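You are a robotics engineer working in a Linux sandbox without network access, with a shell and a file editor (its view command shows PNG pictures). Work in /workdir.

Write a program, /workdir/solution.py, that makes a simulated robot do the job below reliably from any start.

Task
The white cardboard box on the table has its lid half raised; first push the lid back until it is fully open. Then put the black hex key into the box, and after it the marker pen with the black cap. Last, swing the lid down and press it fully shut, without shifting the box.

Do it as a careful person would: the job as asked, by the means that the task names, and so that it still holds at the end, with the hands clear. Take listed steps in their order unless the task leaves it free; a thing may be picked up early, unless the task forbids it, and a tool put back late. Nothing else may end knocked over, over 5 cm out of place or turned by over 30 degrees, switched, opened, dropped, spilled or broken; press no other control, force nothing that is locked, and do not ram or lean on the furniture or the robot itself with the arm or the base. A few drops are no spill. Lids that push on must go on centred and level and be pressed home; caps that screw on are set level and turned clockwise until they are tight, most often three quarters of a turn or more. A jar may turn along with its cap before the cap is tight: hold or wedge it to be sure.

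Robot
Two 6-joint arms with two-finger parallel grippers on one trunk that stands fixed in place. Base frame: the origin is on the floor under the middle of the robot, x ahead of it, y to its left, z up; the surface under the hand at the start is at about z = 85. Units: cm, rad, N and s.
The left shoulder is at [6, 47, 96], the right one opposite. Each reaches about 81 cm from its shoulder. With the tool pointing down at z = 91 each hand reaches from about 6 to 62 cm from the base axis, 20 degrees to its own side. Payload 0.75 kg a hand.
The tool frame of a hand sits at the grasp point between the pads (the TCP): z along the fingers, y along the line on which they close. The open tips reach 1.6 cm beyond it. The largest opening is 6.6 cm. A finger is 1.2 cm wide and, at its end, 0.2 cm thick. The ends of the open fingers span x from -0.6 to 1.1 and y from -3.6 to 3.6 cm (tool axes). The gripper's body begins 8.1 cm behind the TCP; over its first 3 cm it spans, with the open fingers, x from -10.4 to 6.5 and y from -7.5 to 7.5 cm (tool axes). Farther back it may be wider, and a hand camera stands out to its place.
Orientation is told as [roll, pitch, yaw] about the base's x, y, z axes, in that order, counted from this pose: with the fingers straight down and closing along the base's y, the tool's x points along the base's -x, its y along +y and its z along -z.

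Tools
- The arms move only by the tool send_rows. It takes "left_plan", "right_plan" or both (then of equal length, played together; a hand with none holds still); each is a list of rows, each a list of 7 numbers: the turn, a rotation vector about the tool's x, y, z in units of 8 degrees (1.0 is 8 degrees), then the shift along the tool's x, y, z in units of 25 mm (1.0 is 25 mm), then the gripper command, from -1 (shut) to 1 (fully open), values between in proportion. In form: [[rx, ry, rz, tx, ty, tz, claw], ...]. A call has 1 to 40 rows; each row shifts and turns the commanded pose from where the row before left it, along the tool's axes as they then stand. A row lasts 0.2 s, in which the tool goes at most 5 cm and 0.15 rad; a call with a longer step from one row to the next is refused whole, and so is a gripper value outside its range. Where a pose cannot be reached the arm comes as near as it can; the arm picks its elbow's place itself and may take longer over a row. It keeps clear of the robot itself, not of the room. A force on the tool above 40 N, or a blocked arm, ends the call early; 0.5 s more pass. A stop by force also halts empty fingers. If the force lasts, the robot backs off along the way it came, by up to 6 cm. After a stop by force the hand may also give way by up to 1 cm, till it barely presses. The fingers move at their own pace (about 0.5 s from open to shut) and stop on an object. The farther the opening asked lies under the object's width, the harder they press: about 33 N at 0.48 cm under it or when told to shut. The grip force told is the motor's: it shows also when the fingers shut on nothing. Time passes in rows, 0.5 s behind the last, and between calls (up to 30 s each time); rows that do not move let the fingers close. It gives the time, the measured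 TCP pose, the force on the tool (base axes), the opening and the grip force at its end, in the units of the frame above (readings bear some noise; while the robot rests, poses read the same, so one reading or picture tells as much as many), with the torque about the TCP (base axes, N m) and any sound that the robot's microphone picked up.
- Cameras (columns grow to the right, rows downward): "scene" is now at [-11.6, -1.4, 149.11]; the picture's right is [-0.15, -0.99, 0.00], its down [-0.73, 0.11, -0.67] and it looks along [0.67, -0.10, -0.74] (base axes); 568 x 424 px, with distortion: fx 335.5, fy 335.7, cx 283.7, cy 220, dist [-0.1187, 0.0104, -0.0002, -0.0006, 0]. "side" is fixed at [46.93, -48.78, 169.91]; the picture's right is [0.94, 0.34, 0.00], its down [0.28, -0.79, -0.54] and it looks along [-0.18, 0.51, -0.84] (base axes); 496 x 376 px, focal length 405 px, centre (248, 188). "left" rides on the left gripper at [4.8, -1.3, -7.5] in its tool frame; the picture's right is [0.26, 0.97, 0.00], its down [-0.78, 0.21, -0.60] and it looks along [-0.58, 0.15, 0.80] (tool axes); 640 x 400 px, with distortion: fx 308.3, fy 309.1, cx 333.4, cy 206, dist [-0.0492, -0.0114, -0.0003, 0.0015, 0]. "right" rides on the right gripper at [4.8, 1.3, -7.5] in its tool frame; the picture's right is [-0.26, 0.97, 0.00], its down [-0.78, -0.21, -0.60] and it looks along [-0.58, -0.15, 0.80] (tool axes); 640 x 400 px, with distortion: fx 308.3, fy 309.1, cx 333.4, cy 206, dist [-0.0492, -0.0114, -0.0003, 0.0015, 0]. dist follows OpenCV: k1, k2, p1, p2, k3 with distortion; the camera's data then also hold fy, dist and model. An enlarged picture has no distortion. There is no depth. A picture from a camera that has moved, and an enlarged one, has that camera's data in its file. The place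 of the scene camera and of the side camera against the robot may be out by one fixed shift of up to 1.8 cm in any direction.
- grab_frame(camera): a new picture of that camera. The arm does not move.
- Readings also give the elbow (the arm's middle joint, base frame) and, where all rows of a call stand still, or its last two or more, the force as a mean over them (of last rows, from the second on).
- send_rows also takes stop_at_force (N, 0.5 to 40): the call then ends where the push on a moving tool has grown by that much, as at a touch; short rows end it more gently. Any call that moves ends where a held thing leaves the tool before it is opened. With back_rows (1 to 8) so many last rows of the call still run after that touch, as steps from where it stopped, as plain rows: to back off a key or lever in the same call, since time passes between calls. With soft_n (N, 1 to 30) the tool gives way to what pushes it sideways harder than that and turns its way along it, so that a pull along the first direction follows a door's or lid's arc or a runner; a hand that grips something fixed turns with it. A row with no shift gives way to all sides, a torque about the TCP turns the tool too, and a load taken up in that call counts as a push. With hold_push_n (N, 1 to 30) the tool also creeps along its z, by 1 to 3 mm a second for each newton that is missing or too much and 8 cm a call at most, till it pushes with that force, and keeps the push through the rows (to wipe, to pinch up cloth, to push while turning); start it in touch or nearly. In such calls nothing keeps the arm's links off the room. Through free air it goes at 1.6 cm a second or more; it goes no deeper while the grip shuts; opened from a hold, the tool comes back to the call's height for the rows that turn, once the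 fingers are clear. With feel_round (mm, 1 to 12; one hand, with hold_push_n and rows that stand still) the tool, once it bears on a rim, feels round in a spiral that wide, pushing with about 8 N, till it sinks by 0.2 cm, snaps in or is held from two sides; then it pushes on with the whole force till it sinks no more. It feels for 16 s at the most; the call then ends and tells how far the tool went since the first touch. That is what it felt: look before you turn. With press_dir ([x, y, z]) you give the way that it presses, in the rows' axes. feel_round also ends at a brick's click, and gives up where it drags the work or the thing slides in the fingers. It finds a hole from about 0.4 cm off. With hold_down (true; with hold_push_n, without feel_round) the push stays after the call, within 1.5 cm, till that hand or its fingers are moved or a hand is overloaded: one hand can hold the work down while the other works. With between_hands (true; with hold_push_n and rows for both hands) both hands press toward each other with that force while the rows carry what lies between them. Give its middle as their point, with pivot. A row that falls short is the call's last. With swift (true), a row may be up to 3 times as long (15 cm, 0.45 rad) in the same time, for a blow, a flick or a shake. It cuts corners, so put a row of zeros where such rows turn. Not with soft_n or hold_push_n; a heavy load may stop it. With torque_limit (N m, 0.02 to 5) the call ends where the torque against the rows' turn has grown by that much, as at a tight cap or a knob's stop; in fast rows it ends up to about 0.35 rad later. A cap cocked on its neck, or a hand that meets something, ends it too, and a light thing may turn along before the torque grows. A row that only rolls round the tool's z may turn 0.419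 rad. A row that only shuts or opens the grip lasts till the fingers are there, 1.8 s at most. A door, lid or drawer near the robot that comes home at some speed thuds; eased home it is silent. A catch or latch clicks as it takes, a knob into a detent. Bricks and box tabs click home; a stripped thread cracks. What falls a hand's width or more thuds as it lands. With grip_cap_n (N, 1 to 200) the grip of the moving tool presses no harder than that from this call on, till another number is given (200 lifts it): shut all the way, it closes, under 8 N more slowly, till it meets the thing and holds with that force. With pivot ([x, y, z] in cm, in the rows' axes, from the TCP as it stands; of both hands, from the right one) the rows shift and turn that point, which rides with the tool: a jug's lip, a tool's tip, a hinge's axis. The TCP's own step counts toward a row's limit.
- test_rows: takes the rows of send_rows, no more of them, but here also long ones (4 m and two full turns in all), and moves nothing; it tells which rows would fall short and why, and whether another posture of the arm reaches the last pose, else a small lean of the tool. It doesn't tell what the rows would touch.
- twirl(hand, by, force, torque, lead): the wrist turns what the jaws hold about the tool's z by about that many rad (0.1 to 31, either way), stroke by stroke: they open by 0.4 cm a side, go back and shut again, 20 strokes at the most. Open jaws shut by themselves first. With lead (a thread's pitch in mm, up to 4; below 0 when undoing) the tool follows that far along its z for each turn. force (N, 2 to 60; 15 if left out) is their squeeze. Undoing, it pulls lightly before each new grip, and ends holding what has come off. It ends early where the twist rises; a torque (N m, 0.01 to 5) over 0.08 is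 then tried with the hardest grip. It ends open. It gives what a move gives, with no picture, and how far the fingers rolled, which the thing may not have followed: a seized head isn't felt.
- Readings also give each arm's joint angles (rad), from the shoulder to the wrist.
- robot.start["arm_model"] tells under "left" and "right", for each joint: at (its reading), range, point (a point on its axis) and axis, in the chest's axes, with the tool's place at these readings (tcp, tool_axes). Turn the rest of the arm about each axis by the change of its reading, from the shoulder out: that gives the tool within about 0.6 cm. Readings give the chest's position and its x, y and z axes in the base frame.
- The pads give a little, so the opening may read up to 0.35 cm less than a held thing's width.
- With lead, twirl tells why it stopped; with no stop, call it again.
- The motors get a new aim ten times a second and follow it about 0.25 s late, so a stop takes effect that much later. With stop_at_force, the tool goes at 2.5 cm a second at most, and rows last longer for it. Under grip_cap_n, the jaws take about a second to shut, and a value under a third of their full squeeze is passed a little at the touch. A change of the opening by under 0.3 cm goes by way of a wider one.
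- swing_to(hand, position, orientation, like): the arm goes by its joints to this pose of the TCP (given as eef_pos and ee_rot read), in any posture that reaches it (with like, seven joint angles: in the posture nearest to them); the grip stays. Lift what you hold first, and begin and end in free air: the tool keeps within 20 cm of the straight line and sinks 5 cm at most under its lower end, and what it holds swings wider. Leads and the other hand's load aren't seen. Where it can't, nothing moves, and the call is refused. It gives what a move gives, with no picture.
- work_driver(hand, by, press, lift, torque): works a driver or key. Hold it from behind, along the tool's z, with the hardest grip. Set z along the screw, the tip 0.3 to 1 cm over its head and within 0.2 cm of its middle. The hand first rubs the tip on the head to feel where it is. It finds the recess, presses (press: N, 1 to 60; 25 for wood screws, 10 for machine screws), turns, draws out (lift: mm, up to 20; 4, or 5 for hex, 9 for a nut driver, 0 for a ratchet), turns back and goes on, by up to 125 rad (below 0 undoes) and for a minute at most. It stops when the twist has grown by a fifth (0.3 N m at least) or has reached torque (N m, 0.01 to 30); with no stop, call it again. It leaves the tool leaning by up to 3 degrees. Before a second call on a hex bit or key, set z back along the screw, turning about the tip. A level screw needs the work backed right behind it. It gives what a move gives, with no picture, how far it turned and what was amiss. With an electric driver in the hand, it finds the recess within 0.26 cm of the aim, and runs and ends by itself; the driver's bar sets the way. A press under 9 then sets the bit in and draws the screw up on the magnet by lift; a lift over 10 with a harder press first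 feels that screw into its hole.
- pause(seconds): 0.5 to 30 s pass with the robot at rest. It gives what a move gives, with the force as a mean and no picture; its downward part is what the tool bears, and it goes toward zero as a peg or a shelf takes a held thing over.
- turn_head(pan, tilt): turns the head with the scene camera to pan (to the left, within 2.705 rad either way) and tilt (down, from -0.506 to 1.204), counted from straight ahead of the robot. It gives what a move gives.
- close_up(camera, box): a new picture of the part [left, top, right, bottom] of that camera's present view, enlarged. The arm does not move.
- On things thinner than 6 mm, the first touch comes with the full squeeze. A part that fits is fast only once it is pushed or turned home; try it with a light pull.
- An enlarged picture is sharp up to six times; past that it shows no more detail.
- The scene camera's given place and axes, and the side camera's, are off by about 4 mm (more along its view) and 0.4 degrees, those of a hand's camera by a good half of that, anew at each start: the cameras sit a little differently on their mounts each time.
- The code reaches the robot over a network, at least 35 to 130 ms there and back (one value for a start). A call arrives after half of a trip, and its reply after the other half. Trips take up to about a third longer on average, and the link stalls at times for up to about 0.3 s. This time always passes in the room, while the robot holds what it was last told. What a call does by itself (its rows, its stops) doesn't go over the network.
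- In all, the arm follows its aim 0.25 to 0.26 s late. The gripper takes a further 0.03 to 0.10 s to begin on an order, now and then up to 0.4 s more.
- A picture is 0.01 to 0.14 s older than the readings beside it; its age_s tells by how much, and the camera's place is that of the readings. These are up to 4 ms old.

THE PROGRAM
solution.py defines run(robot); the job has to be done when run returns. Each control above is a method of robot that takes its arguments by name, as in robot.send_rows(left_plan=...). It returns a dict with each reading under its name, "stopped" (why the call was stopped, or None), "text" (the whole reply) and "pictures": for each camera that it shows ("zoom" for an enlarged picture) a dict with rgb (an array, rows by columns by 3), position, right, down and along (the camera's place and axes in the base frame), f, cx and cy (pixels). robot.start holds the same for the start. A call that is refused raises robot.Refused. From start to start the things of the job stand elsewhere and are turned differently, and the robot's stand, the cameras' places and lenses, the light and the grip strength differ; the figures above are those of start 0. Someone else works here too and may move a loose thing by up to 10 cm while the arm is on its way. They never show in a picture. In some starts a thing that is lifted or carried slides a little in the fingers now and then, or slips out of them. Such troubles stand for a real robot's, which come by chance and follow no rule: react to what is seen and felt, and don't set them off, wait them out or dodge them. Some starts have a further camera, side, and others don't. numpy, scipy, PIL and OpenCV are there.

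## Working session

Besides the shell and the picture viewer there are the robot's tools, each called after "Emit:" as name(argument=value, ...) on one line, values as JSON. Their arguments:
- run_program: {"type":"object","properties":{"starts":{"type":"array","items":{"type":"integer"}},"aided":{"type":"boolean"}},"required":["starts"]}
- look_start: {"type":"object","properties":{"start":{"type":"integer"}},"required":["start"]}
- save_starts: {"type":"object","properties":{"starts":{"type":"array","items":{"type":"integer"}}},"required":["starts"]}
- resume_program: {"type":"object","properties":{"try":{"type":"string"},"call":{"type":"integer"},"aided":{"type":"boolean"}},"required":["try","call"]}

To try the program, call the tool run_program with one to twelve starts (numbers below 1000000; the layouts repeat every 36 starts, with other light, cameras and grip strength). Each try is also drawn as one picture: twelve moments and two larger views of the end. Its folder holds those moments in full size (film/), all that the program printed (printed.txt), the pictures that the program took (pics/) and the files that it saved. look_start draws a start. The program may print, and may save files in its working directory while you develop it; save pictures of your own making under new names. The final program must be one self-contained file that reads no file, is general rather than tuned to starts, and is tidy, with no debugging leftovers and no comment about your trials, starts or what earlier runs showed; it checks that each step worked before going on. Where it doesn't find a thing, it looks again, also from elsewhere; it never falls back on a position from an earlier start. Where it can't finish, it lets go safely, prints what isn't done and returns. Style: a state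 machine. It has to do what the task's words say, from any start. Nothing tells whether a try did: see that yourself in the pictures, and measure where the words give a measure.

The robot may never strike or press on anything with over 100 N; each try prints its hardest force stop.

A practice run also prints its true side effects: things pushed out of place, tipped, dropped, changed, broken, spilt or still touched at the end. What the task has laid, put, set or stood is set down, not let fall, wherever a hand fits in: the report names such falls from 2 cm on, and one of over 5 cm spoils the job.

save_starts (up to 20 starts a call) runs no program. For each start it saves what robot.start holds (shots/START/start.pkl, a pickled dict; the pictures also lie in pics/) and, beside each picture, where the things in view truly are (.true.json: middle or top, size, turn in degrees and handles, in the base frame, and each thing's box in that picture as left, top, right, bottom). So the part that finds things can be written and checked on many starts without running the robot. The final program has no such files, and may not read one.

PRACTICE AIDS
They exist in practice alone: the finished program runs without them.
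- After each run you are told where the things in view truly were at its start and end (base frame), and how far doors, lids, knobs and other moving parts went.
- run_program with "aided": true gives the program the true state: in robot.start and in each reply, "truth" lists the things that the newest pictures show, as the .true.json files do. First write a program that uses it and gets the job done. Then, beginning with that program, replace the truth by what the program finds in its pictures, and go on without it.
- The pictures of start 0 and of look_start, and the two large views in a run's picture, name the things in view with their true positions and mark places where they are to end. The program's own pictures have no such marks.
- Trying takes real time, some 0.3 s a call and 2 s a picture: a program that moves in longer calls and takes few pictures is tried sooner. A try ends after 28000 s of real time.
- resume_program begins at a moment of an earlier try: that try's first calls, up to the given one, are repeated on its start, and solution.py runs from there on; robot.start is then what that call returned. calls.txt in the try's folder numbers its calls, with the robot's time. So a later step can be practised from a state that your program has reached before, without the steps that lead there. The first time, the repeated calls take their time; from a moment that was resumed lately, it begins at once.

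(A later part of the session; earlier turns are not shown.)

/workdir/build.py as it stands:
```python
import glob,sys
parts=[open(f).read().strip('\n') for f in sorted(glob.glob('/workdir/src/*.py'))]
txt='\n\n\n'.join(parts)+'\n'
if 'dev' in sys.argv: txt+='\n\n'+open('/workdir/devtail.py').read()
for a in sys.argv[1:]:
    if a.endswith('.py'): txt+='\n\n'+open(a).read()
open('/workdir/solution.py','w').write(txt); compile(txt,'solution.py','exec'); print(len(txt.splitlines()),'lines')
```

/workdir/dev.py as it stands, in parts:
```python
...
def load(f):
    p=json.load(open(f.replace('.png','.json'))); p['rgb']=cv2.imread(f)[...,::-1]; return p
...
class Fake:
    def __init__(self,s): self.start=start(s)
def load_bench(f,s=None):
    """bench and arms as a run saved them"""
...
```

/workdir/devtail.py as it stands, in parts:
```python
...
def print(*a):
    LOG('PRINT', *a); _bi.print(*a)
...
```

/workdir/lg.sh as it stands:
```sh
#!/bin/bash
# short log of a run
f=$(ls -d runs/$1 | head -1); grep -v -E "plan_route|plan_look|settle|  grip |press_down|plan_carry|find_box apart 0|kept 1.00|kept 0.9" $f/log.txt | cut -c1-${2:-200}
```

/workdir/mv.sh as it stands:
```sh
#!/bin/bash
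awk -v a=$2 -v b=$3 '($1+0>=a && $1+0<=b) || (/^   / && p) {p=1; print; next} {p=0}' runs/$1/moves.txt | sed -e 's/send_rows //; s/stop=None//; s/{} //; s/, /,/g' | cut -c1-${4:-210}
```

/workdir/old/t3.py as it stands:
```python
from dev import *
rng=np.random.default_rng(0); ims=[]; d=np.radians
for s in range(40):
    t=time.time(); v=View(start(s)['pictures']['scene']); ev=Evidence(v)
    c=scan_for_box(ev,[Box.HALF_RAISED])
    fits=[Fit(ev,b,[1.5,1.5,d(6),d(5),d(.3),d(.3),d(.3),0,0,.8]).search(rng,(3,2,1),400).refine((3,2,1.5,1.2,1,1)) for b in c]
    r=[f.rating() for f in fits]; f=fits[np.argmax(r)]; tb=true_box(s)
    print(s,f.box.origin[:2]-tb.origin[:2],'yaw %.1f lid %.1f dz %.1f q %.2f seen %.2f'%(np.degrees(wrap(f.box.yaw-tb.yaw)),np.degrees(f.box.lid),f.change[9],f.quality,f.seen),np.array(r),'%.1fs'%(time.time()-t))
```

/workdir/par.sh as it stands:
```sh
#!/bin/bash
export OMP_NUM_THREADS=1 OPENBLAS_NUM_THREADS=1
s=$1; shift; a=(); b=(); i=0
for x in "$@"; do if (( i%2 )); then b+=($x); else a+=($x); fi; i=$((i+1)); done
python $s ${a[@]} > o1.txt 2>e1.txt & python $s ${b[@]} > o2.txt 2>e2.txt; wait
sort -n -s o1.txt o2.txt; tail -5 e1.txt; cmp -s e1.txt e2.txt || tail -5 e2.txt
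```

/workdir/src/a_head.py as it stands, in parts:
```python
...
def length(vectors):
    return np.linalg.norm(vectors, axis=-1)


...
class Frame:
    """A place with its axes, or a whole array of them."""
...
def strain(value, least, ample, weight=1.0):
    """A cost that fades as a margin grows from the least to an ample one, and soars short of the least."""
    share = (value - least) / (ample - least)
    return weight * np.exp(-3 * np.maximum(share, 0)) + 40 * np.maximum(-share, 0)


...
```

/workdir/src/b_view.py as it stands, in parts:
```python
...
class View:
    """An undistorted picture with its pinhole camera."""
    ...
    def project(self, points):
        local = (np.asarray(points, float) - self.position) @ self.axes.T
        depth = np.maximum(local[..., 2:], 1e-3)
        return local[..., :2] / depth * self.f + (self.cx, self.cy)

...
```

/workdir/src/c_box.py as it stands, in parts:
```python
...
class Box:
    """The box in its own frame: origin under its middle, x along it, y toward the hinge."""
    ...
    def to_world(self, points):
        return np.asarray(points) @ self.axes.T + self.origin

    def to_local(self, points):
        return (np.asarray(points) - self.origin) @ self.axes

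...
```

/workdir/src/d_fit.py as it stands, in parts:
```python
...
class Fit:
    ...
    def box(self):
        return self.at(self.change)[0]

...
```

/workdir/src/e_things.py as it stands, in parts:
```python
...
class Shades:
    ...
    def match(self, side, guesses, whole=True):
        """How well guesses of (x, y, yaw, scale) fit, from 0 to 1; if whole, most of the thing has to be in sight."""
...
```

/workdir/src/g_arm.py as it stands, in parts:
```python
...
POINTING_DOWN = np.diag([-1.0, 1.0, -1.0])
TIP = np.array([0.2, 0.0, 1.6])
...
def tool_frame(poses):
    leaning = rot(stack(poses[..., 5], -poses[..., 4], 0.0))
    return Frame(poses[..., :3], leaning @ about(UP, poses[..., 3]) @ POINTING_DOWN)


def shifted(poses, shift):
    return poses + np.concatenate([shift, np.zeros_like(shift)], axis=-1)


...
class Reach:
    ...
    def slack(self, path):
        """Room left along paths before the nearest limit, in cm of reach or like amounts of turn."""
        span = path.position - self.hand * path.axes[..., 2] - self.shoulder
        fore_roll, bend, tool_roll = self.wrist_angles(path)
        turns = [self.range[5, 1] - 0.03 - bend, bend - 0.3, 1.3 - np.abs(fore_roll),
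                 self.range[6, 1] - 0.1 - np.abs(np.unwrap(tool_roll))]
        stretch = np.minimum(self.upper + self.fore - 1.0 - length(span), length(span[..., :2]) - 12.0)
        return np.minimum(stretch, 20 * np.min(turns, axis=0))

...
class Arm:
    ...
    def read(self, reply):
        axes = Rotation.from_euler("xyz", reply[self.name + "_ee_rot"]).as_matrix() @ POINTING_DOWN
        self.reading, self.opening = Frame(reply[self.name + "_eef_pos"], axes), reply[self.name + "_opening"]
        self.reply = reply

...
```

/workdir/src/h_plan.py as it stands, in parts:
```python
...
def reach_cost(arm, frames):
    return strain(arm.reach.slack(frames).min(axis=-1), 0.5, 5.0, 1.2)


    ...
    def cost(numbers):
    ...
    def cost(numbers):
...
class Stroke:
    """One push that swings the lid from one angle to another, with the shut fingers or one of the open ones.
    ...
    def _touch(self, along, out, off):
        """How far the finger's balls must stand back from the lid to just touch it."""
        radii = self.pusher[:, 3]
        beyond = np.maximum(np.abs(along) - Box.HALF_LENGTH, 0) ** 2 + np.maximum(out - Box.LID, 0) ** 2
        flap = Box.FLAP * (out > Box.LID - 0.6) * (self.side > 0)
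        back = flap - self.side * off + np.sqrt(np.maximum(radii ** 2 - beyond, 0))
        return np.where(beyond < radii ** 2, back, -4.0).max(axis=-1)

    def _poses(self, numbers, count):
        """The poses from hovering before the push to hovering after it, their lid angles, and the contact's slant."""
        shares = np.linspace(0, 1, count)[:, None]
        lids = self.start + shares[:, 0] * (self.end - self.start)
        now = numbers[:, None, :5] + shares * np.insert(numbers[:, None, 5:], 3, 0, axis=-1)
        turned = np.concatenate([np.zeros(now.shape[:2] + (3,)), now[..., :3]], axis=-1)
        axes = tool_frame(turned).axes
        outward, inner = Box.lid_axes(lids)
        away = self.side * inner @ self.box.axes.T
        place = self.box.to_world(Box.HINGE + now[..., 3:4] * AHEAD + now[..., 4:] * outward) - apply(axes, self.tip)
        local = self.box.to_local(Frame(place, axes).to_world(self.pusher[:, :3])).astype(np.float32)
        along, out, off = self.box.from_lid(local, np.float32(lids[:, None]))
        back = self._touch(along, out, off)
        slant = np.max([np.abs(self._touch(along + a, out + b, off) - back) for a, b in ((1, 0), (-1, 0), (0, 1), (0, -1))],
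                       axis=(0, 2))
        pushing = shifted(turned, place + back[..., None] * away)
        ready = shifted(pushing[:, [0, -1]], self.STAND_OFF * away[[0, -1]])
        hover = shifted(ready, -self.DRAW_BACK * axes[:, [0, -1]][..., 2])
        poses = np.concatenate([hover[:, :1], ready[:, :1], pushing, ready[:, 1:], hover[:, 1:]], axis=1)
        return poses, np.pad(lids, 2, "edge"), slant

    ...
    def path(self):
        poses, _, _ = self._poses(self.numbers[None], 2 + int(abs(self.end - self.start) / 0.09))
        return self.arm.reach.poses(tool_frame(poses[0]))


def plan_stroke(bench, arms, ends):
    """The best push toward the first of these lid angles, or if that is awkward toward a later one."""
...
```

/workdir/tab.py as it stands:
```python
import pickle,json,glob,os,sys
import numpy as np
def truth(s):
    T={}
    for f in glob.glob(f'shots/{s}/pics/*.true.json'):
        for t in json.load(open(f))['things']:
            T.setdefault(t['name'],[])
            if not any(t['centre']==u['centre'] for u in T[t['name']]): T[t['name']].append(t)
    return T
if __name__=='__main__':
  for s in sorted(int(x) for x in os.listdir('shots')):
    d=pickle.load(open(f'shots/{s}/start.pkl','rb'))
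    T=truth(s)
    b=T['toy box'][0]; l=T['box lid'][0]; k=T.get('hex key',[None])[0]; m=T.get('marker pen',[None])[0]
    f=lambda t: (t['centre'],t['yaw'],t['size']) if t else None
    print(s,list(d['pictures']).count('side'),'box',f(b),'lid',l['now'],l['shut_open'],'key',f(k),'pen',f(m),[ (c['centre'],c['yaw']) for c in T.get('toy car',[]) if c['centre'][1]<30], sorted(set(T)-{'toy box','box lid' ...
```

```bash
cd /workdir && python - <<'E'
import re
p='src/g_arm.py'; s=open(p).read()
s=s.replace('''        """Room left along paths before the nearest limit, in cm of reach or like amounts of turn."""
''','''        """Room left along paths before the nearest limit, in cm of reach or like amounts of turn.

        The last cm of reach do not count: there the joints' friction reads as a force that stops the arm.
        """
''')
s=s.replace("self.upper + self.fore - 1.0 - length(span)","self.upper + self.fore - 2.5 - length(span)")
open(p,'w').write(s)
p='src/h_plan.py'; s=open(p).read()
s=s.replace("strain(arm.reach.slack(frames).min(axis=-1), 0.5, 5.0, 1.2)","strain(arm.reach.slack(frames).min(axis=-1), 0.5, 4.0, 1.0)")
open(p,'w').write(s)
E
cat dev.py | head -40; head -c 1500 runs/031_start5/calls.txt; python build.py dev; (time bash par.sh t5.py 8 11 12 7 13 20) 2>&1
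```

```text
import json,cv2,numpy as np,glob,pickle,time,os,sys
for _f in sorted(glob.glob('/workdir/src/*.py')): exec(compile(open(_f).read(),_f,'exec'))
from mont import *
from tab import truth
np.set_printoptions(precision=2,suppress=True,linewidth=180)
def load(f):
    p=json.load(open(f.replace('.png','.json'))); p['rgb']=cv2.imread(f)[...,::-1]; return p
def start(s): return pickle.load(open(f'/workdir/shots/{s}/start.pkl','rb'))
def true_box(s):
    T=truth(s if os.path.exists(f'shots/{s}') else s%36); b=T['toy box'][0]
    return Box(*b['centre'][:2],np.radians(b['yaw']),np.radians(74.9))
def draw(v,b,k=1,crop=False):
    im=cv2.resize(v.rgb[...,::-1],None,fx=k,fy=k,interpolation=cv2.INTER_CUBIC)
    P,D=b.outline(0.7); h=b.hides(P,b.to_local(v.position)); px=v.project(b.to_world(P[~h]))*k+(k-1)/2
    for p in px: cv2.circle(im,tuple(np.rint(np.clip(p,-9e3,9e3)).astype(int)),1,(0,0,255),-1)
    if crop:
        c=px.mean(0).astype(int); im=im[max(0,c[1]-crop):c[1]+crop,max(0,c[0]-crop):c[0]+crop]
    return im
class Fake:
    def __init__(self,s): self.start=start(s)
def load_bench(f,s=None):
    """bench and arms as a run saved them"""
    d=pickle.load(open(f,'rb')); s=int(f.split('start')[1].split('/')[0]) if s is None else s
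    v=View.__new__(View); v.__dict__.update(d['view']); box=Box(*d['box'])
    things={k:Thing(k,*d['things'][k.name]) for k in (KEY,PEN) if k.name in d['things']}
    r=Fake(s%36); arms=[Arm(r,h) for h in ('left','right')]
    for a,e in zip(arms,d['arms']):
        o=e['offsets']; a.__dict__.update({k:x for k,x in e.items() if k not in ('reading','offsets','doubt')}); a.reading=Frame(*e['reading']); a.offsets=o if len(o)==7 else np.r_[0,0,0,0,0,e.get('shift',(0,0))]; a.reach.shoulder=a.mount+np.r_[a.offsets[5:],0]
    return Bench(box,v,things),arms
def top_view(b,k=5):
    h=b.filled.sum(2); im=np.zeros(h.shape+(3,),np.uint8); im[b.bare]=(200,200,200); im[b.behind_box]=(120,160,120)
    im[h>0]=np.stack([0*h,255-h*18,255+0*h],-1)[h>0]
    im=cv2.resize(im[::-1,::-1],None,fx=k,fy=k,interpolation=cv2.INTER_NEAREST)
    px=lambda p:(int((b.CELLS[1]-.5-(p[1]-b.CORNER[1]))*k),int((b.CELLS[0]-.5-(p[0]-b.CORNER[0]))*k))
    for p in b.box.to_world(b.box.outline(0.7)[0]): cv2.circle(im,px(p),1,(255,0,0),-1)
    for t in b.things.values():
        for p in t.points: cv2.circle(im,px(p),2,(0,0,0),-1)
    return im
1 1.4 s send_rows
2 2.8 s send_rows
3 4.1 s send_rows
4 5.6 s send_rows
5 7.0 s send_rows
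6 8.3 s send_rows
7 9.7 s send_rows
8 10.9 s turn_head
9 10.9 s grab_frame
10 12.3 s close_up
11 13.5 s close_up
12 14.1 s close_up
13 25.7 s send_rows
14 27.3 s send_rows
15 28.9 s send_rows
16 30.5 s send_rows
17 32.0 s send_rows
18 32.1 s grab_frame
19 35.0 s send_rows
20 35.0 s grab_frame
21 37.6 s send_rows
22 37.6 s grab_frame
23 39.0 s grab_frame
24 41.4 s send_rows
25 41.4 s grab_frame
26 43.6 s send_rows
27 43.7 s grab_frame
28 45.7 s send_rows
29 45.8 s grab_frame
30 47.1 s grab_frame
31 49.8 s send_rows
32 50.8 s send_rows
33 50.9 s grab_frame
34 53.5 s send_rows
35 53.6 s grab_frame
36 56.6 s send_rows
37 56.6 s grab_frame
38 58.7 s send_rows
39 59.9 s send_rows
40 61.0 s send_rows
41 62.0 s send_rows
42 62.8 s send_rows
43 63.6 s send_rows
44 64.3 s send_rows
45 65.2 s send_rows
46 66.4 s send_rows
47 67.8 s send_rows
48 69.1 s send_rows
49 70.4 s send_rows
50 71.8 s send_rows
51 73.2 s send_rows
52 74.5 s send_rows
53 75.9 s send_rows
54 77.2 s send_rows
55 78.4 s send_rows
56 79.6 s send_rows
57 81.1 s send_rows
58 82.5 s send_rows
59 83.5 s send_rows
60 85.3 s send_rows
61 86.9 s send_rows
62 88.5 s send_rows
63 90.0 s send_rows
64 91.6 s send_rows
65 93.2 s send_rows
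66 94.0 s send_rows
67 94.0 s grab_frame
68 95.3 s close_up
69 96.3 s close_up
70 96.9 s close_up
71 105.9 s send_rows
72 107.5 s send_rows
73 109.1 s send_rows
74 110.3 s send_rows
75 112.1 s send_rows
76 12005 lines
7: h:r'l c5.5 g0.4,-0.3,-0.1,1.3 gap9.1->39,-14 | OPEN | h:l c3.2 g0.9,0.7,0.1,3.3 gap0.9 FALL0.8 gap1.6 r4.3 | m:rl c5.3 g0.7,-0.0,-0.1,0.6 gap12.9->39,-15 | m:l c3.1 g0.2,-0.6,0.3,0.1 gap1.2 FALL1.6 gap1.2 r8.4 | 137s
8: OPEN | h:rl c6.3 g0.4,0.5,-0.0,3.8 gap1.8->36,-12 | h:l c2.6 g0.3,-0.5,0.1,0.1 gap1.3 FALL1.4 gap1.1 r1.7 | m:rl c4.3 g0.7,0.0,0.1,0.7 gap3.5->40,-12 | m:l c3.0 g0.3,-0.5,0.1,0.4 gap1.5 FALL1.8 gap1.0 r1.9 | 81s
11: h:r'l c4.5 g0.8,-0.3,0.0,1.4 gap1.0->45,-8 | OPEN | h:l c2.3 g0.0,-0.6,-0.1,0.8 gap1.5 FALL1.3 gap1.4 r5.7 | m:rl c5.0 g1.0,-0.0,-0.1,1.6 gap5.1->42,-12 | m:l c3.2 g0.8,0.5,-0.4,1.5 gap1.7 FALL1.4 gap1.0 r3.0 | 74s
12: h:r'l c7.1 g0.1,-0.3,0.1,1.5 gap1.4->45,-13 | OPEN | h:l c4.3 g0.2,-0.6,0.2,0.7 gap0.8 FALL1.6 gap1.1 r1.9 | m:rl c6.3 g1.0,-0.3,0.1,0.6 gap1.7->45,-13 | m:l c3.8 g0.1,-0.6,0.4,0.2 gap1.1 FALL1.6 gap1.1 r2.0 | 141s
13: OPEN | h:r c3.0 g0.6,0.2,0.1,1.6 gap2.4 FALL2.0 gap0.7 r1.2 | m:r c3.4 g0.9,0.5,-0.1,0.8 gap14.0 FALL1.9 gap0.7 r1.1 | 52s
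20: h:r'l c4.1 g0.6,0.4,0.1,0.1 gap2.5->40,-9 | OPEN | h:l c1.9 g0.0,-0.5,-0.0,1.2 gap1.5 FALL1.0 gap1.3 r2.6 | m:r c4.2 g0.9,0.5,0.2,0.8 gap3.0 FALL2.4 gap0.8 r1.1 | 69s

real	4m40.836s
user	9m8.895s
sys	0m0.322s
```

```bash
cd /workdir && cat > solution.py <<'E'
def run(robot):
    for c in ('scene','left','side'):
        try:
            r=robot.grab_frame(camera=c)
        except Exception as e: print(e)
    print([ (t['name'],t.get('centre'),t.get('yaw'),t.get('now')) for t in r.get('truth',[])])
E
ls runs/031_start5 runs/031_start5/pics | head -70
```

```text
runs/031_start5:
bench_012.pkl
bench_070.pkl
bench_184.pkl
bench_266.pkl
bench_374.pkl
bench_425.pkl
bench_454.pkl
calls.txt
film
film.png
log.txt
moves.txt
pics
printed.txt
solution.py

runs/031_start5/pics:
000_left.json
000_left.png
000_right.json
000_right.png
000_scene.json
000_scene.png
000_side.json
000_side.png
011_scene.json
011_scene.png
012_zoom.json
012_zoom.png
013_zoom.json
013_zoom.png
014_zoom.json
014_zoom.png
022_scene.json
022_scene.png
024_scene.json
024_scene.png
026_scene.json
026_scene.png
027_left.json
027_left.png
029_scene.json
029_scene.png
031_scene.json
031_scene.png
033_scene.json
033_scene.png
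034_left.json
034_left.png
038_scene.json
038_scene.png
040_scene.json
040_scene.png
042_scene.json
042_scene.png
078_scene.json
078_scene.png
079_zoom.json
079_zoom.png
080_zoom.json
080_zoom.png
081_zoom.json
081_zoom.png
089_left.json
089_left.png
091_scene.json
091_scene.png
093_scene.json
093_scene.png
```

Emit:
resume_program(try="031_start5", call=53, aided=true)

```text
start 5: the program ran to its end; ended at 76 s after 3 calls; force stops 0; side effects: box lid is still touched; box lid does not stay where it was left; picture: runs/032_start5/film.png
truly, at the start (base frame, cm): box lid middle [52.8, 15.4, 99.7], turned to 74.9 degrees (shut 0.0, open 150.0); hex key middle [49.1, -7.9, 85.2], turned -14.0 degrees; toy box middle [54.4, 19.0, 89.3], turned 156.0 degrees; marker pen middle [49.8, -27.8, 85.9], turned -178.0 degrees; front left wheel middle [47.3, 37.5, 87.8], turned to 0.1 degrees (shut 0.0, open 360.0); car roof middle [53.2, 41.1, 93.3], turned -90.0 degrees; toy car middle [51.9, 41.2, 90.4], turned -90.0 degrees; rear left wheel middle [57.2, 37.4, 89.4], turned to 0.1 degrees (shut 0.0, open 360.0); front right wheel middle [62.9, -17.7, 89.7], turned to 0.0 degrees (shut 0.0, open 360.0); front left wheel middle [44.4, 51.3, 87.8], turned to 0.1 degrees (shut 0.0, open 360.0)
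truly, at the end (base frame, cm): box lid middle [50.8, 11.2, 99.1], turned to 119.6 degrees (shut 0.0, open 150.0); hex key middle [49.1, -7.9, 85.2], turned -14.0 degrees; toy box middle [54.4, 19.0, 89.3], turned 155.0 degrees; marker pen middle [49.8, -27.8, 85.9], turned -178.0 degrees; front left wheel middle [47.3, 37.5, 87.8], turned to 0.1 degrees (shut 0.0, open 360.0); rear left wheel middle [57.2, 37.4, 89.4], turned to 0.1 degrees (shut 0.0, open 360.0); car roof middle [53.2, 41.1, 93.3], turned -90.0 degrees; toy car middle [51.9, 41.2, 90.4], turned -90.0 degrees; front left wheel middle [63.5, 37.5, 90.5], turned to 0.3 degrees (shut 0.0, open 360.0); rear right wheel middle [68.6, -9.5, 89.7], turned to 0.0 degrees (shut 0.0, open 360.0); toy car middle [68.0, 41.1, 93.0], turned -90.0 degrees; car roof middle [69.7, -14.4, 94.1], turned -35.0 degrees; front right wheel middle [62.9, -17.7, 89.7], turned to 0.0 degrees (shut 0.0, open 360.0); toy car middle [68.7, -15.8, 91.5], turned -35.0 degrees; front left wheel middle [44.4, 51.3, 87.8], turned to 0.1 degrees (shut 0.0, open 360.0); rear left wheel middle [54.3, 51.2, 89.4], turned to 0.1 degrees (shut 0.0, open 360.0)
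truly, parts that move: box lid turns from 0 (shut) to 150 (open) degrees: 74.9 at the start, 74.9 to 119.6 on the way, 119.6 at the end; front left wheel turns from 0 (shut) to 360 (open) degrees: 0.1 at the start, 0.1 to 0.1 on the way, 0.1 at the end; rear left wheel turns from 0 (shut) to 360 (open) degrees: 0.1 at the start, 0.1 to 0.1 on the way, 0.1 at the end; front right wheel turns from 0 (shut) to 360 (open) degrees: 0 at the start, 0 to 0 on the way, 0 at the end; front left wheel turns from 0 (shut) to 360 (open) degrees: 0.1 at the start, 0.1 to 0.1 on the way, 0.1 at the end; rear left wheel turns from 0 (shut) to 360 (open) degrees: 0.1 at the start, 0.1 to 0.1 on the way, 0.1 at the end; rear left wheel turns from 0 (shut) to 360 (open) degrees: 0.1 at the start, 0.1 to 0.1 on the way, 0.1 at the end; front left wheel turns from 0 (shut) to 360 (open) degrees: 0.3 at the start, 0.3 to 0.3 on the way, 0.3 at the end
[('box lid', [50.8, 11.2, 99.1], None, 119.6), ('hex key', [49.1, -7.9, 85.2], -14.0, None), ('toy box', [54.4, 19.0, 89.3], 155.0, None), ('marker pen', [49.8, -27.8, 85.9], -178.0, None), ('front left wheel', [47.3, 37.5, 87.8], None, 0.1), ('rear left wheel', [57.2, 37.4, 89.4], None, 0.1), ('car roof', [53.2, 41.1, 93.3], -90.0, None), ('toy car', [51.9, 41.2, 90.4], -90.0, None), ('front left wheel', [63.5, 37.5, 90.5], None, 0.3), ('rear right wheel', [68.6, -9.5, 89.7], None, 0.0), ('toy car', [68.0, 41.1, 93.0], -90.0, None), ('car roof', [69.7, -14.4, 94.1], -35.0, None), ('front right wheel', [62.9, -17.7, 89.7], None, 0.0), ('toy car', [68.7, -15.8, 91.5], -35.0, None), ('front left wheel', [44.4, 51.3, 87.8], None, 0.1), ('rear left wheel', [54.3, 51.2, 89.4], None, 0.1)]
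```

Emit:
resume_program(try="031_start5", call=54, aided=true)

```text
start 5: the program ran to its end; ended at 77 s after 3 calls; force stops 0; side effects: none; picture: runs/033_start5/film.png
truly, at the start (base frame, cm): box lid middle [52.8, 15.4, 99.7], turned to 74.9 degrees (shut 0.0, open 150.0); hex key middle [49.1, -7.9, 85.2], turned -14.0 degrees; toy box middle [54.4, 19.0, 89.3], turned 156.0 degrees; marker pen middle [49.8, -27.8, 85.9], turned -178.0 degrees; front left wheel middle [47.3, 37.5, 87.8], turned to 0.1 degrees (shut 0.0, open 360.0); car roof middle [53.2, 41.1, 93.3], turned -90.0 degrees; toy car middle [51.9, 41.2, 90.4], turned -90.0 degrees; rear left wheel middle [57.2, 37.4, 89.4], turned to 0.1 degrees (shut 0.0, open 360.0); front right wheel middle [62.9, -17.7, 89.7], turned to 0.0 degrees (shut 0.0, open 360.0); front left wheel middle [44.4, 51.3, 87.8], turned to 0.1 degrees (shut 0.0, open 360.0)
truly, at the end (base frame, cm): box lid middle [50.4, 10.3, 96.9], turned to 150.0 degrees (shut 0.0, open 150.0); hex key middle [49.1, -7.9, 85.2], turned -14.0 degrees; toy box middle [55.4, 20.0, 89.3], turned 153.0 degrees; marker pen middle [49.8, -27.8, 85.9], turned -178.0 degrees; front left wheel middle [47.3, 37.5, 87.8], turned to 0.1 degrees (shut 0.0, open 360.0); rear left wheel middle [57.2, 37.4, 89.4], turned to 0.1 degrees (shut 0.0, open 360.0); car roof middle [53.2, 41.1, 93.3], turned -90.0 degrees; toy car middle [51.9, 41.2, 90.4], turned -90.0 degrees; front left wheel middle [63.5, 37.5, 90.5], turned to 0.3 degrees (shut 0.0, open 360.0); rear right wheel middle [68.6, -9.5, 89.7], turned to 0.0 degrees (shut 0.0, open 360.0); front right wheel middle [62.9, -17.7, 89.7], turned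 to 0.0 degrees (shut 0.0, open 360.0); car roof middle [69.7, -14.4, 94.1], turned -35.0 degrees; toy car middle [68.0, 41.1, 93.0], turned -90.0 degrees; toy car middle [68.7, -15.8, 91.5], turned -35.0 degrees; front left wheel middle [44.4, 51.3, 87.8], turned to 0.1 degrees (shut 0.0, open 360.0); rear left wheel middle [54.3, 51.2, 89.4], turned to 0.1 degrees (shut 0.0, open 360.0)
truly, parts that move: box lid turns from 0 (shut) to 150 (open) degrees: 74.9 at the start, 74.9 to 150 on the way, 150 at the end; front left wheel turns from 0 (shut) to 360 (open) degrees: 0.1 at the start, 0.1 to 0.1 on the way, 0.1 at the end; rear left wheel turns from 0 (shut) to 360 (open) degrees: 0.1 at the start, 0.1 to 0.1 on the way, 0.1 at the end; front right wheel turns from 0 (shut) to 360 (open) degrees: 0 at the start, 0 to 0 on the way, 0 at the end; front left wheel turns from 0 (shut) to 360 (open) degrees: 0.1 at the start, 0.1 to 0.1 on the way, 0.1 at the end; rear left wheel turns from 0 (shut) to 360 (open) degrees: 0.1 at the start, 0.1 to 0.1 on the way, 0.1 at the end; front left wheel turns from 0 (shut) to 360 (open) degrees: 0.3 at the start, 0.3 to 0.3 on the way, 0.3 at the end; rear right wheel turns from 0 (shut) to 360 (open) degrees: 0 at the start, 0 to 0 on the way, 0 at the end
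[('box lid', [50.4, 10.3, 96.9], None, 150.0), ('hex key', [49.1, -7.9, 85.2], -14.0, None), ('toy box', [55.4, 20.0, 89.3], 153.0, None), ('marker pen', [49.8, -27.8, 85.9], -178.0, None), ('front left wheel', [47.3, 37.5, 87.8], None, 0.1), ('rear left wheel', [57.2, 37.4, 89.4], None, 0.1), ('car roof', [53.2, 41.1, 93.3], -90.0, None), ('toy car', [51.9, 41.2, 90.4], -90.0, None), ('front left wheel', [63.5, 37.5, 90.5], None, 0.3), ('rear right wheel', [68.6, -9.5, 89.7], None, 0.0), ('front right wheel', [62.9, -17.7, 89.7], None, 0.0), ('car roof', [69.7, -14.4, 94.1], -35.0, None), ('toy car', [68.0, 41.1, 93.0], -90.0, None), ('toy car', [68.7, -15.8, 91.5], -35.0, None), ('front left wheel', [44.4, 51.3, 87.8], None, 0.1), ('rear left wheel', [54.3, 51.2, 89.4], None, 0.1)]
```

```bash
cd /workdir && ls runs/032_start5/pics runs/033_start5/pics; cat mont.py; python - <<'E'
from dev import *
ims=[]
for r in ('032_start5','033_start5'):
    row=[]
    for c in ('scene','side','left'):
        f=sorted(glob.glob(f'runs/{r}/pics/*_{c}.png'))[-1]; p=load(f); v=View(p); im=p['rgb'][...,::-1]
        if c!='left':
            px=v.project(np.array([[48.,14,99]]))[0].astype(int); im=im[max(0,px[1]-70):px[1]+70,max(0,px[0]-80):px[0]+80]
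        row.append(cv2.resize(im,(560,480),interpolation=cv2.INTER_CUBIC))
    ims.append(np.hstack(row))
cv2.imwrite('v.png',np.vstack(ims))
E
```

```text
runs/032_start5/pics:
066_scene.json
066_scene.png
067_left.json
067_left.png
068_side.json
068_side.png

runs/033_start5/pics:
068_scene.json
068_scene.png
069_left.json
069_left.png
070_side.json
070_side.png
import sys,cv2,numpy as np
def mont(files,out,cols=4,scale=1.0,labels=None):
    ims=[]
    for i,f in enumerate(files):
        im=cv2.imread(f) if isinstance(f,str) else f
        if im is None: im=np.zeros((100,100,3),np.uint8)
        im=cv2.resize(im,None,fx=scale,fy=scale,interpolation=cv2.INTER_AREA if scale<1 else cv2.INTER_CUBIC)
        if labels: cv2.putText(im,str(labels[i]),(5,20),0,0.7,(0,0,255),2)
        ims.append(im)
    h=max(i.shape[0] for i in ims); w=max(i.shape[1] for i in ims)
    rows=(len(ims)+cols-1)//cols
    M=np.zeros((rows*h,cols*w,3),np.uint8)
    for i,im in enumerate(ims):
        M[i//cols*h:i//cols*h+im.shape[0],i%cols*w:i%cols*w+im.shape[1]]=im
    cv2.imwrite(out,M)
```

View /workdir/v.png

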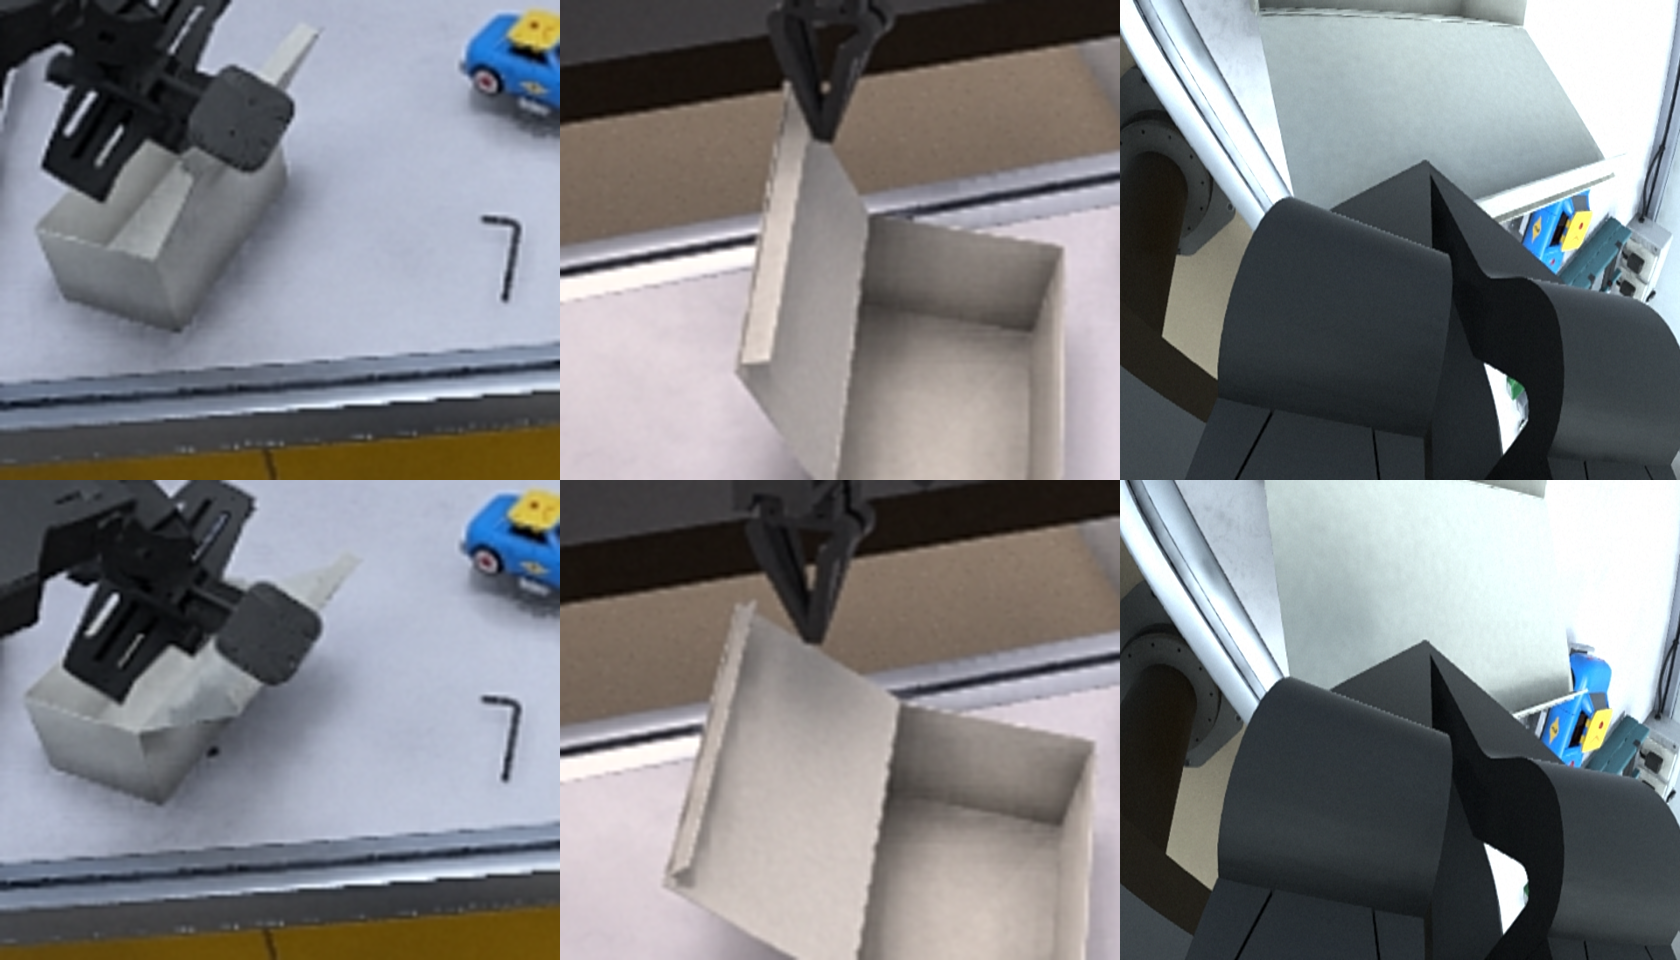

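```bash
cd /workdir && cat > t24.py <<'E'
from dev import *
import re
run,bf,af,hand,a,b=sys.argv[1:7]
bench,_=load_bench(f'runs/{run}/bench_{bf}.pkl'); _,arms=load_bench(f'runs/{run}/bench_{af}.pkl')
arm=[x for x in arms if x.name==hand][0]
n=np.array([float(x) for x in sys.argv[8:]]); 
st=Stroke.__new__(Stroke); 
import __main__
_opt=optimise
def fake(cost,bounds,count): return n,cost(n[None])[0]
Stroke.__init__.__globals__['optimise']=fake
st=Stroke(bench,arm,np.radians(float(sys.argv[7])),0); P=st.path(); box=bench.box
print('cost',st.cost, 'slant',st._poses(n[None],8)[2])
def show(fr,tag):
    tip=box.to_local(fr.to_world(TIP[None]))[0]-Box.HINGE; d=fr.axes[:,2]@box.axes
    ang=np.degrees(np.arctan2(tip[2],-tip[1])); 
    da=np.degrees(np.arctan2(-d[2],d[1]))
    print(tag,f'along {tip[0]:.1f} r {np.hypot(*tip[1:]):.2f} ang {ang:.1f} finger dir {da:.0f} dx {d[0]:.2f}')
for p in P: show(tool_frame(p),'plan')
for l in open(f'runs/{run}/moves.txt'):
    m=re.match(r'(\d+) ([\d.]+) send_rows (\w+) rows=.* p=(\[.*?\]) r=(\[.*?\]) F=(\[.*?\]) o=.* lid=(\S+) box=(\[.*?\])',l)
    if m and int(a)<=int(m[1])<=int(b):
        arm.reading=Frame(eval(m[4]),Rotation.from_euler('xyz',eval(m[5])).as_matrix()@POINTING_DOWN)
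        show(arm.frame,f'{m[1]} lid {m[7]} {m[8]}')
E
python t24.py 031_start5 012 070 left 45 58 135 -2.06  0.06 -0.59  6.04  9.7  -0.17  0.51  0.54 -0.01
```

```text
cost 0.2624780368543313 slant [0.12]
plan along 7.2 r 14.24 ang 55.1 finger dir 60 dx -0.28
plan along 6.0 r 10.41 ang 53.5 finger dir 60 dx -0.28
plan along 6.0 r 9.94 ang 62.1 finger dir 60 dx -0.28
plan along 6.0 r 9.93 ang 67.3 finger dir 63 dx -0.30
plan along 6.0 r 9.93 ang 72.5 finger dir 66 dx -0.32
plan along 6.0 r 9.92 ang 77.7 finger dir 70 dx -0.34
plan along 6.0 r 9.91 ang 82.9 finger dir 73 dx -0.36
plan along 6.0 r 9.91 ang 88.1 finger dir 77 dx -0.38
plan along 6.0 r 9.90 ang 93.2 finger dir 80 dx -0.40
plan along 6.0 r 9.90 ang 98.3 finger dir 84 dx -0.42
plan along 6.0 r 9.89 ang 103.4 finger dir 87 dx -0.44
plan along 6.0 r 9.89 ang 108.5 finger dir 91 dx -0.46
plan along 6.0 r 9.88 ang 113.6 finger dir 94 dx -0.48
plan along 6.0 r 9.88 ang 118.7 finger dir 98 dx -0.50
plan along 6.0 r 9.88 ang 123.8 finger dir 102 dx -0.51
plan along 6.0 r 10.31 ang 115.0 finger dir 102 dx -0.51
plan along 8.1 r 13.68 ang 111.7 finger dir 102 dx -0.51
45 lid 74.9 [54.4, 19.0, 89.3] along 5.9 r 10.29 ang 52.7 finger dir 59 dx -0.28
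46 lid 74.9 [54.4, 19.0, 89.3] along 6.0 r 9.71 ang 56.9 finger dir 59 dx -0.27
47 lid 75.5 [54.4, 19.0, 89.3] along 5.7 r 9.75 ang 66.5 finger dir 63 dx -0.30
48 lid 82.9 [54.4, 19.0, 89.3] along 6.0 r 9.86 ang 74.9 finger dir 68 dx -0.33
49 lid 90.9 [54.4, 19.0, 89.3] along 6.1 r 9.86 ang 83.4 finger dir 73 dx -0.36
50 lid 97.6 [54.4, 19.0, 89.3] along 6.1 r 10.07 ang 90.7 finger dir 78 dx -0.40
51 lid 104.5 [54.4, 19.0, 89.3] along 6.1 r 10.29 ang 97.9 finger dir 83 dx -0.43
52 lid 110.7 [54.3, 18.9, 89.3] along 6.2 r 10.57 ang 104.6 finger dir 89 dx -0.46
53 lid 119.5 [54.4, 19.0, 89.3] along 6.1 r 10.69 ang 113.1 finger dir 94 dx -0.49
54 lid 150.0 [55.4, 20.0, 89.3] along 6.0 r 9.36 ang 119.4 finger dir 99 dx -0.48
55 lid 150.0 [55.4, 20.0, 89.3] along 6.0 r 10.11 ang 123.0 finger dir 102 dx -0.51
56 lid 150.0 [55.4, 20.0, 89.3] along 6.1 r 9.33 ang 118.9 finger dir 102 dx -0.49
57 lid 150.0 [55.4, 20.0, 89.3] along 6.8 r 10.53 ang 115.0 finger dir 103 dx -0.48
58 lid 150.0 [55.4, 20.0, 89.3] along 7.5 r 12.78 ang 112.6 finger dir 101 dx -0.51
```

```bash
cd /workdir && python - <<'E'
p='src/h_plan.py'; s=open(p).read()
old=s[s.index("        slant = np.max([np.abs(self._touch"):s.index("        pushing = shifted(turned")]
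new='''        misses = ((1, 0), (-1, 0), (0, -1), (0, 1 if self.pressing else 1.9))
        slant = np.max([np.abs(self._touch(along + a, out + b, off) - back) / abs(a + b) for a, b in misses], axis=(0, 2))
'''
s=s.replace(old,new); open(p,'w').write(s)
E
for s in 1 3 4; do echo == $s; bash lg.sh 031_start$s 150 | grep -B4 -A1 -E "no longer|slipped|not where" ; done
```

```text
== 1
[ 78   110s]   learn left saw [-0.41 -0.56  0.11] [0.32 0.4  0.38] sd [0.23 0.27 0.11] [0.1  0.08 0.04] total [ 2.4  -1.18 -4.56] [0.73 1.05 0.  ] (0.
[ 78   110s]   calibrate q 0.85 seen 0.75 (7.9s)
[ 89   126s]   look_for hex key [43.82  4.9 ] yaw 204 side 1 sc 0.99 | err [0.72 1.07] 1 z 85.2 (0.2s)
[103   146s]   find_again None (0.0s)
[103   146s] PRINT FETCH: the hex key is no longer under the hand
[103   146s] recover ========== cpu 57
== 3
[ 72   138s]   learn right saw [2.36 1.59 3.44] [-0.3   0.02 -0.34] sd [0.19 0.19 0.17] [0.11 0.07 0.13] total [2.14 1.51 3.24] [-0.38  0.01  0.  ] (0
[ 72   138s]   calibrate q 0.72 seen 0.80 (2.9s)
[ 77   146s]   look_for hex key [ 37.16 -22.85] yaw 60 side 1 sc 1.00 | err [ 0.02 -0.18] -0 z 85.2 (0.1s)
[ 85   156s]   find_again None (0.0s)
[ 85   156s] PRINT FETCH: the hex key is no longer under the hand
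[ 85   156s] recover ========== cpu 95
--
[311   471s] set_down ========== cpu 198
[313   472s]   kept 0.71 0.70
[315   474s]   kept 0.54 0.19
[317   475s]   kept 0.44 0.16
[317   475s] PRINT SET_DOWN: the thing in the right hand has slipped
[317   475s] recover ========== cpu 199
== 4
[351   568s]   learn left saw [ 0.66 -0.28 -0.05] [-0.12  0.04  0.17] sd [0.23 0.22 0.15] [0.1  0.11 0.07] total [-0.31 -2.12  0.53] [ 0.03 -0.71  0. 
[351   568s]   calibrate q 0.78 seen 0.98 (1.5s)
[367   592s]   look_for marker pen [39.27 -8.46] yaw 280 side 1 sc 0.98 | err [ 0.17 -0.36] 1 z 85.9 (0.1s)
[382   620s]   find_again None (0.0s)
[382   620s] PRINT FETCH: the marker pen is no longer under the hand
[382   620s] recover ========== cpu 284
```

```bash
cd /workdir && time bash par.sh t3.py $(seq 0 35)
```

```text
0: lS c0.38 sl0.6 r5.6 ln0.7 2s | lF c0.78 sl0.6 r3.2 ln1.1 4s | lS c0.57 sl0.5 r3.7 ln0.6 1s | 
1: lS c0.41 sl0.4 r5.9 ln0.6 2s | lF c0.33 sl0.1 r7.0 ln0.9 3s | lS c0.42 sl0.0 r4.2 ln0.5 1s | 
2: lS c0.36 sl0.3 r5.6 ln0.7 2s | rS c0.67 sl0.5 r2.9 ln1.1 2s | lS c0.56 sl0.5 r3.8 ln0.5 1s | 
3: lS c0.32 sl0.3 r7.6 ln0.4 2s | lS c0.43 sl0.3 r6.5 ln1.1 2s | lS c0.31 sl0.0 r5.1 ln0.4 1s | 
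4: lS c0.35 sl0.5 r6.3 ln0.7 2s | lF c0.40 sl0.1 r5.6 ln1.0 3s | lS c0.47 sl0.0 r4.3 ln0.6 1s | 
5: lS c0.33 sl0.4 r9.4 ln0.6 2s | lS c0.49 sl0.4 r4.9 ln1.1 2s | lS c0.38 sl0.0 r4.6 ln0.5 1s | 
6: lS c0.33 sl0.4 r7.2 ln0.6 1s | lF c0.54 sl0.4 r3.8 ln1.1 3s | lS c0.43 sl0.2 r4.2 ln0.6 1s | 
7: lS c0.32 sl0.6 r6.7 ln0.5 2s | rS c0.51 sl0.4 r4.7 ln1.0 1s | lS c0.36 sl0.2 r4.6 ln0.4 1s | 
8: rS c0.53 sl0.4 r3.7 ln1.0 1s | rS c0.46 sl0.4 r5.1 ln1.0 1s | lS c0.59 sl0.0 r3.9 ln0.6 1s | 
9: lS c0.36 sl0.3 r5.1 ln0.6 1s | lF c0.87 sl0.7 r2.7 ln1.1 4s | lS c0.57 sl0.5 r3.8 ln0.5 1s | 
10: lS c0.38 sl0.5 r7.3 ln0.8 1s | rS c0.58 sl0.6 r4.5 ln1.0 1s | lS c0.72 sl0.0 r3.8 ln0.8 1s | 
11: lS c0.33 sl0.5 r7.2 ln0.5 1s | lS c0.53 sl0.4 r4.6 ln1.0 2s | lS c0.53 sl0.0 r4.1 ln0.7 1s | 
12: lS c0.59 sl0.6 r3.7 ln0.8 1s | lS c0.49 sl0.5 r4.7 ln1.0 1s | lS c0.58 sl0.0 r3.8 ln0.6 1s | 
13: lS c0.35 sl0.4 r6.3 ln0.6 2s | rS c0.49 sl0.5 r5.2 ln1.0 1s | lS c0.46 sl0.4 r4.4 ln0.4 1s | 
14: rS c0.52 sl0.4 r4.9 ln1.0 1s | lS c0.54 sl0.4 r4.8 ln1.1 1s | lS c0.28 sl0.0 r5.1 ln0.3 1s | 
15: rS c0.45 sl0.5 r4.4 ln1.0 1s | rS c0.67 sl0.6 r5.6 ln0.9 1s | rS c0.96 sl0.0 r3.6 ln0.8 1s | 
16: rS c0.33 sl0.5 r6.2 ln0.5 1s | rS c0.59 sl0.6 r4.5 ln1.0 1s | rS c0.52 sl0.0 r4.0 ln0.7 1s | 
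17: lS c0.42 sl0.3 r5.5 ln0.8 1s | rS c0.55 sl0.6 r6.3 ln0.8 1s | lS c0.68 sl0.6 r3.1 ln0.6 1s | 
18: rS c0.47 sl0.3 r4.4 ln0.9 1s | lF c0.36 sl0.2 r7.1 ln0.9 3s | lS c0.75 sl0.0 r3.6 ln0.7 1s | 
19: rS c0.55 sl0.6 r3.9 ln0.9 1s | lF c0.34 sl0.1 r6.4 ln0.9 3s | lS c0.64 sl0.0 r3.6 ln0.7 1s | 
20: lS c0.45 sl0.3 r4.5 ln0.9 2s | rS c0.49 sl0.5 r4.8 ln1.0 1s | rS c0.82 sl0.0 r3.7 ln0.7 1s | 
21: rS c0.39 sl0.4 r6.0 ln0.8 2s | lS c0.60 sl0.6 r5.3 ln0.8 1s | lS c0.47 sl0.0 r4.1 ln0.5 1s | 
22: lS c0.37 sl0.4 r6.0 ln0.7 1s | lF c0.56 sl0.4 r4.4 ln1.0 3s | lS c0.66 sl0.1 r3.8 ln0.8 2s | 
23: rS c0.61 sl0.1 r3.3 ln1.1 2s | lS c0.62 sl0.7 r4.9 ln0.8 2s | lS c0.44 sl0.0 r4.3 ln0.5 1s | 
24: lS c0.33 sl0.5 r6.1 ln0.3 2s | lS c0.50 sl0.4 r6.7 ln1.1 2s | lS c0.22 sl0.0 r12.0 ln0.1 2s | 
25: lS c0.39 sl0.3 r5.1 ln0.7 2s | lF c27.36 sl0.4 r5.6 ln0.7 5s | lS c0.30 sl0.0 r5.1 ln0.3 2s | 
26: lS c0.30 sl0.2 r10.5 ln0.5 2s | lF c0.42 sl0.2 r5.1 ln0.9 3s | lS c0.24 sl0.0 r6.4 ln0.2 1s | 
27: rS c0.43 sl0.3 r5.3 ln1.0 2s | lS c0.52 sl0.4 r5.4 ln1.0 2s | lS c0.40 sl0.0 r4.2 ln0.5 2s | 
28: rS c0.40 sl0.4 r6.4 ln0.9 2s | rS c0.54 sl0.4 r4.6 ln1.0 2s | lS c0.37 sl0.0 r4.6 ln0.4 2s | 
29: lS c0.32 sl0.3 r7.9 ln0.5 2s | lS c0.53 sl0.4 r5.1 ln1.0 2s | lS c0.30 sl0.0 r5.3 ln0.4 1s | 
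30: lS c0.32 sl0.6 r7.6 ln0.5 2s | lF c0.59 sl0.4 r4.1 ln1.1 3s | lS c0.38 sl0.3 r4.4 ln0.4 2s | 
31: rS c0.46 sl0.3 r5.6 ln0.9 2s | rS c0.46 sl0.4 r5.3 ln1.0 2s | rS c0.62 sl0.0 r3.9 ln0.6 2s | 
32: lS c0.35 sl0.3 r6.7 ln0.7 2s | lS c0.70 sl0.6 r3.9 ln1.0 2s | lS c0.52 sl0.0 r4.2 ln0.7 2s | 
33: lS c0.33 sl0.2 r7.4 ln0.7 2s | lF c0.47 sl0.2 r5.1 ln1.0 3s | lS c0.45 sl0.0 r4.3 ln0.6 1s | 
34: rS c0.55 sl0.6 r3.7 ln1.1 2s | lS c0.61 sl0.7 r4.8 ln0.8 2s | lS c0.53 sl0.0 r3.9 ln0.6 1s | 
35: lS c0.31 sl0.3 r10.0 ln0.3 2s | lS c0.41 sl0.3 r6.3 ln1.1 2s | lS c0.22 sl0.0 r11.2 ln0.1 2s | 
real	1m38.947s
user	3m14.060s
sys	0m0.680s
```

```bash
cd /workdir && for x in "1 89 112" "3 77 92" "4 367 392"; do set -- $x; echo == $1; bash mv.sh 031_start$1 $2 $3 400 | grep -o -E "^[0-9]+ |key=.*" | paste - - | uniq -f1; done; ls runs/014_start25/bench*; cat > t25.py <<'E'
from dev import *
for f in sys.argv[1:]:
    b,arms=load_bench(f); print(f,np.degrees(b.box.lid))
    for k in range(2):
        st=plan_stroke(b,arms,np.radians([65,100,125])); print(st.arm.name,st.opening,np.degrees(st.end),st.cost,st.numbers)
E
python t25.py $(ls runs/014_start25/bench* | tail -3 | head -1)
```

```text
== 1
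89 	key=[43.7,2.4,85.2] pen=[41.2,-25.0,85.9]
101 	key=[44.2,2.0,85.3] pen=[41.2,-25.0,85.9]
102 	key=[46.0,0.6,85.2] pen=[41.2,-25.0,85.9]
103 	key=[48.4,-1.2,85.2] pen=[41.2,-25.0,85.9]
== 3
77 	key=[35.8,-21.9,85.2] pen=[40.7,-34.6,85.9]
83 	key=[33.8,-17.2,85.2] pen=[40.7,-34.6,85.9]
84 	key=[33.7,-17.0,85.2] pen=[40.7,-34.6,85.9]
== 4
367 	key=[46.8,7.2,85.6] pen=[39.1,-8.1,85.9]
379 	key=[46.8,7.2,85.6] pen=[39.4,-13.1,85.9]
380 	key=[46.8,7.2,85.6] pen=[39.4,-13.7,85.9]
381 	key=[46.8,7.2,85.6] pen=[39.5,-16.0,85.9]
runs/014_start25/bench_009.pkl
runs/014_start25/bench_068.pkl
runs/014_start25/bench_099.pkl
runs/014_start25/bench_159.pkl
runs/014_start25/bench_223.pkl
runs/014_start25/bench_288.pkl
runs/014_start25/bench_354.pkl
runs/014_start25/bench_403.pkl
runs/014_start25/bench_429.pkl
runs/014_start25/bench_354.pkl 148.95471208660538
left 0.0 65.0 0.7384558093513736 [-1.87  0.05 -0.82  7.49  8.5   0.02  0.14 -0.07  0.84]
left 6.6 65.0 0.3505388219461145 [-0.17 -0.01 -0.98  3.86  9.14  0.    0.1   0.05  0.04]
```

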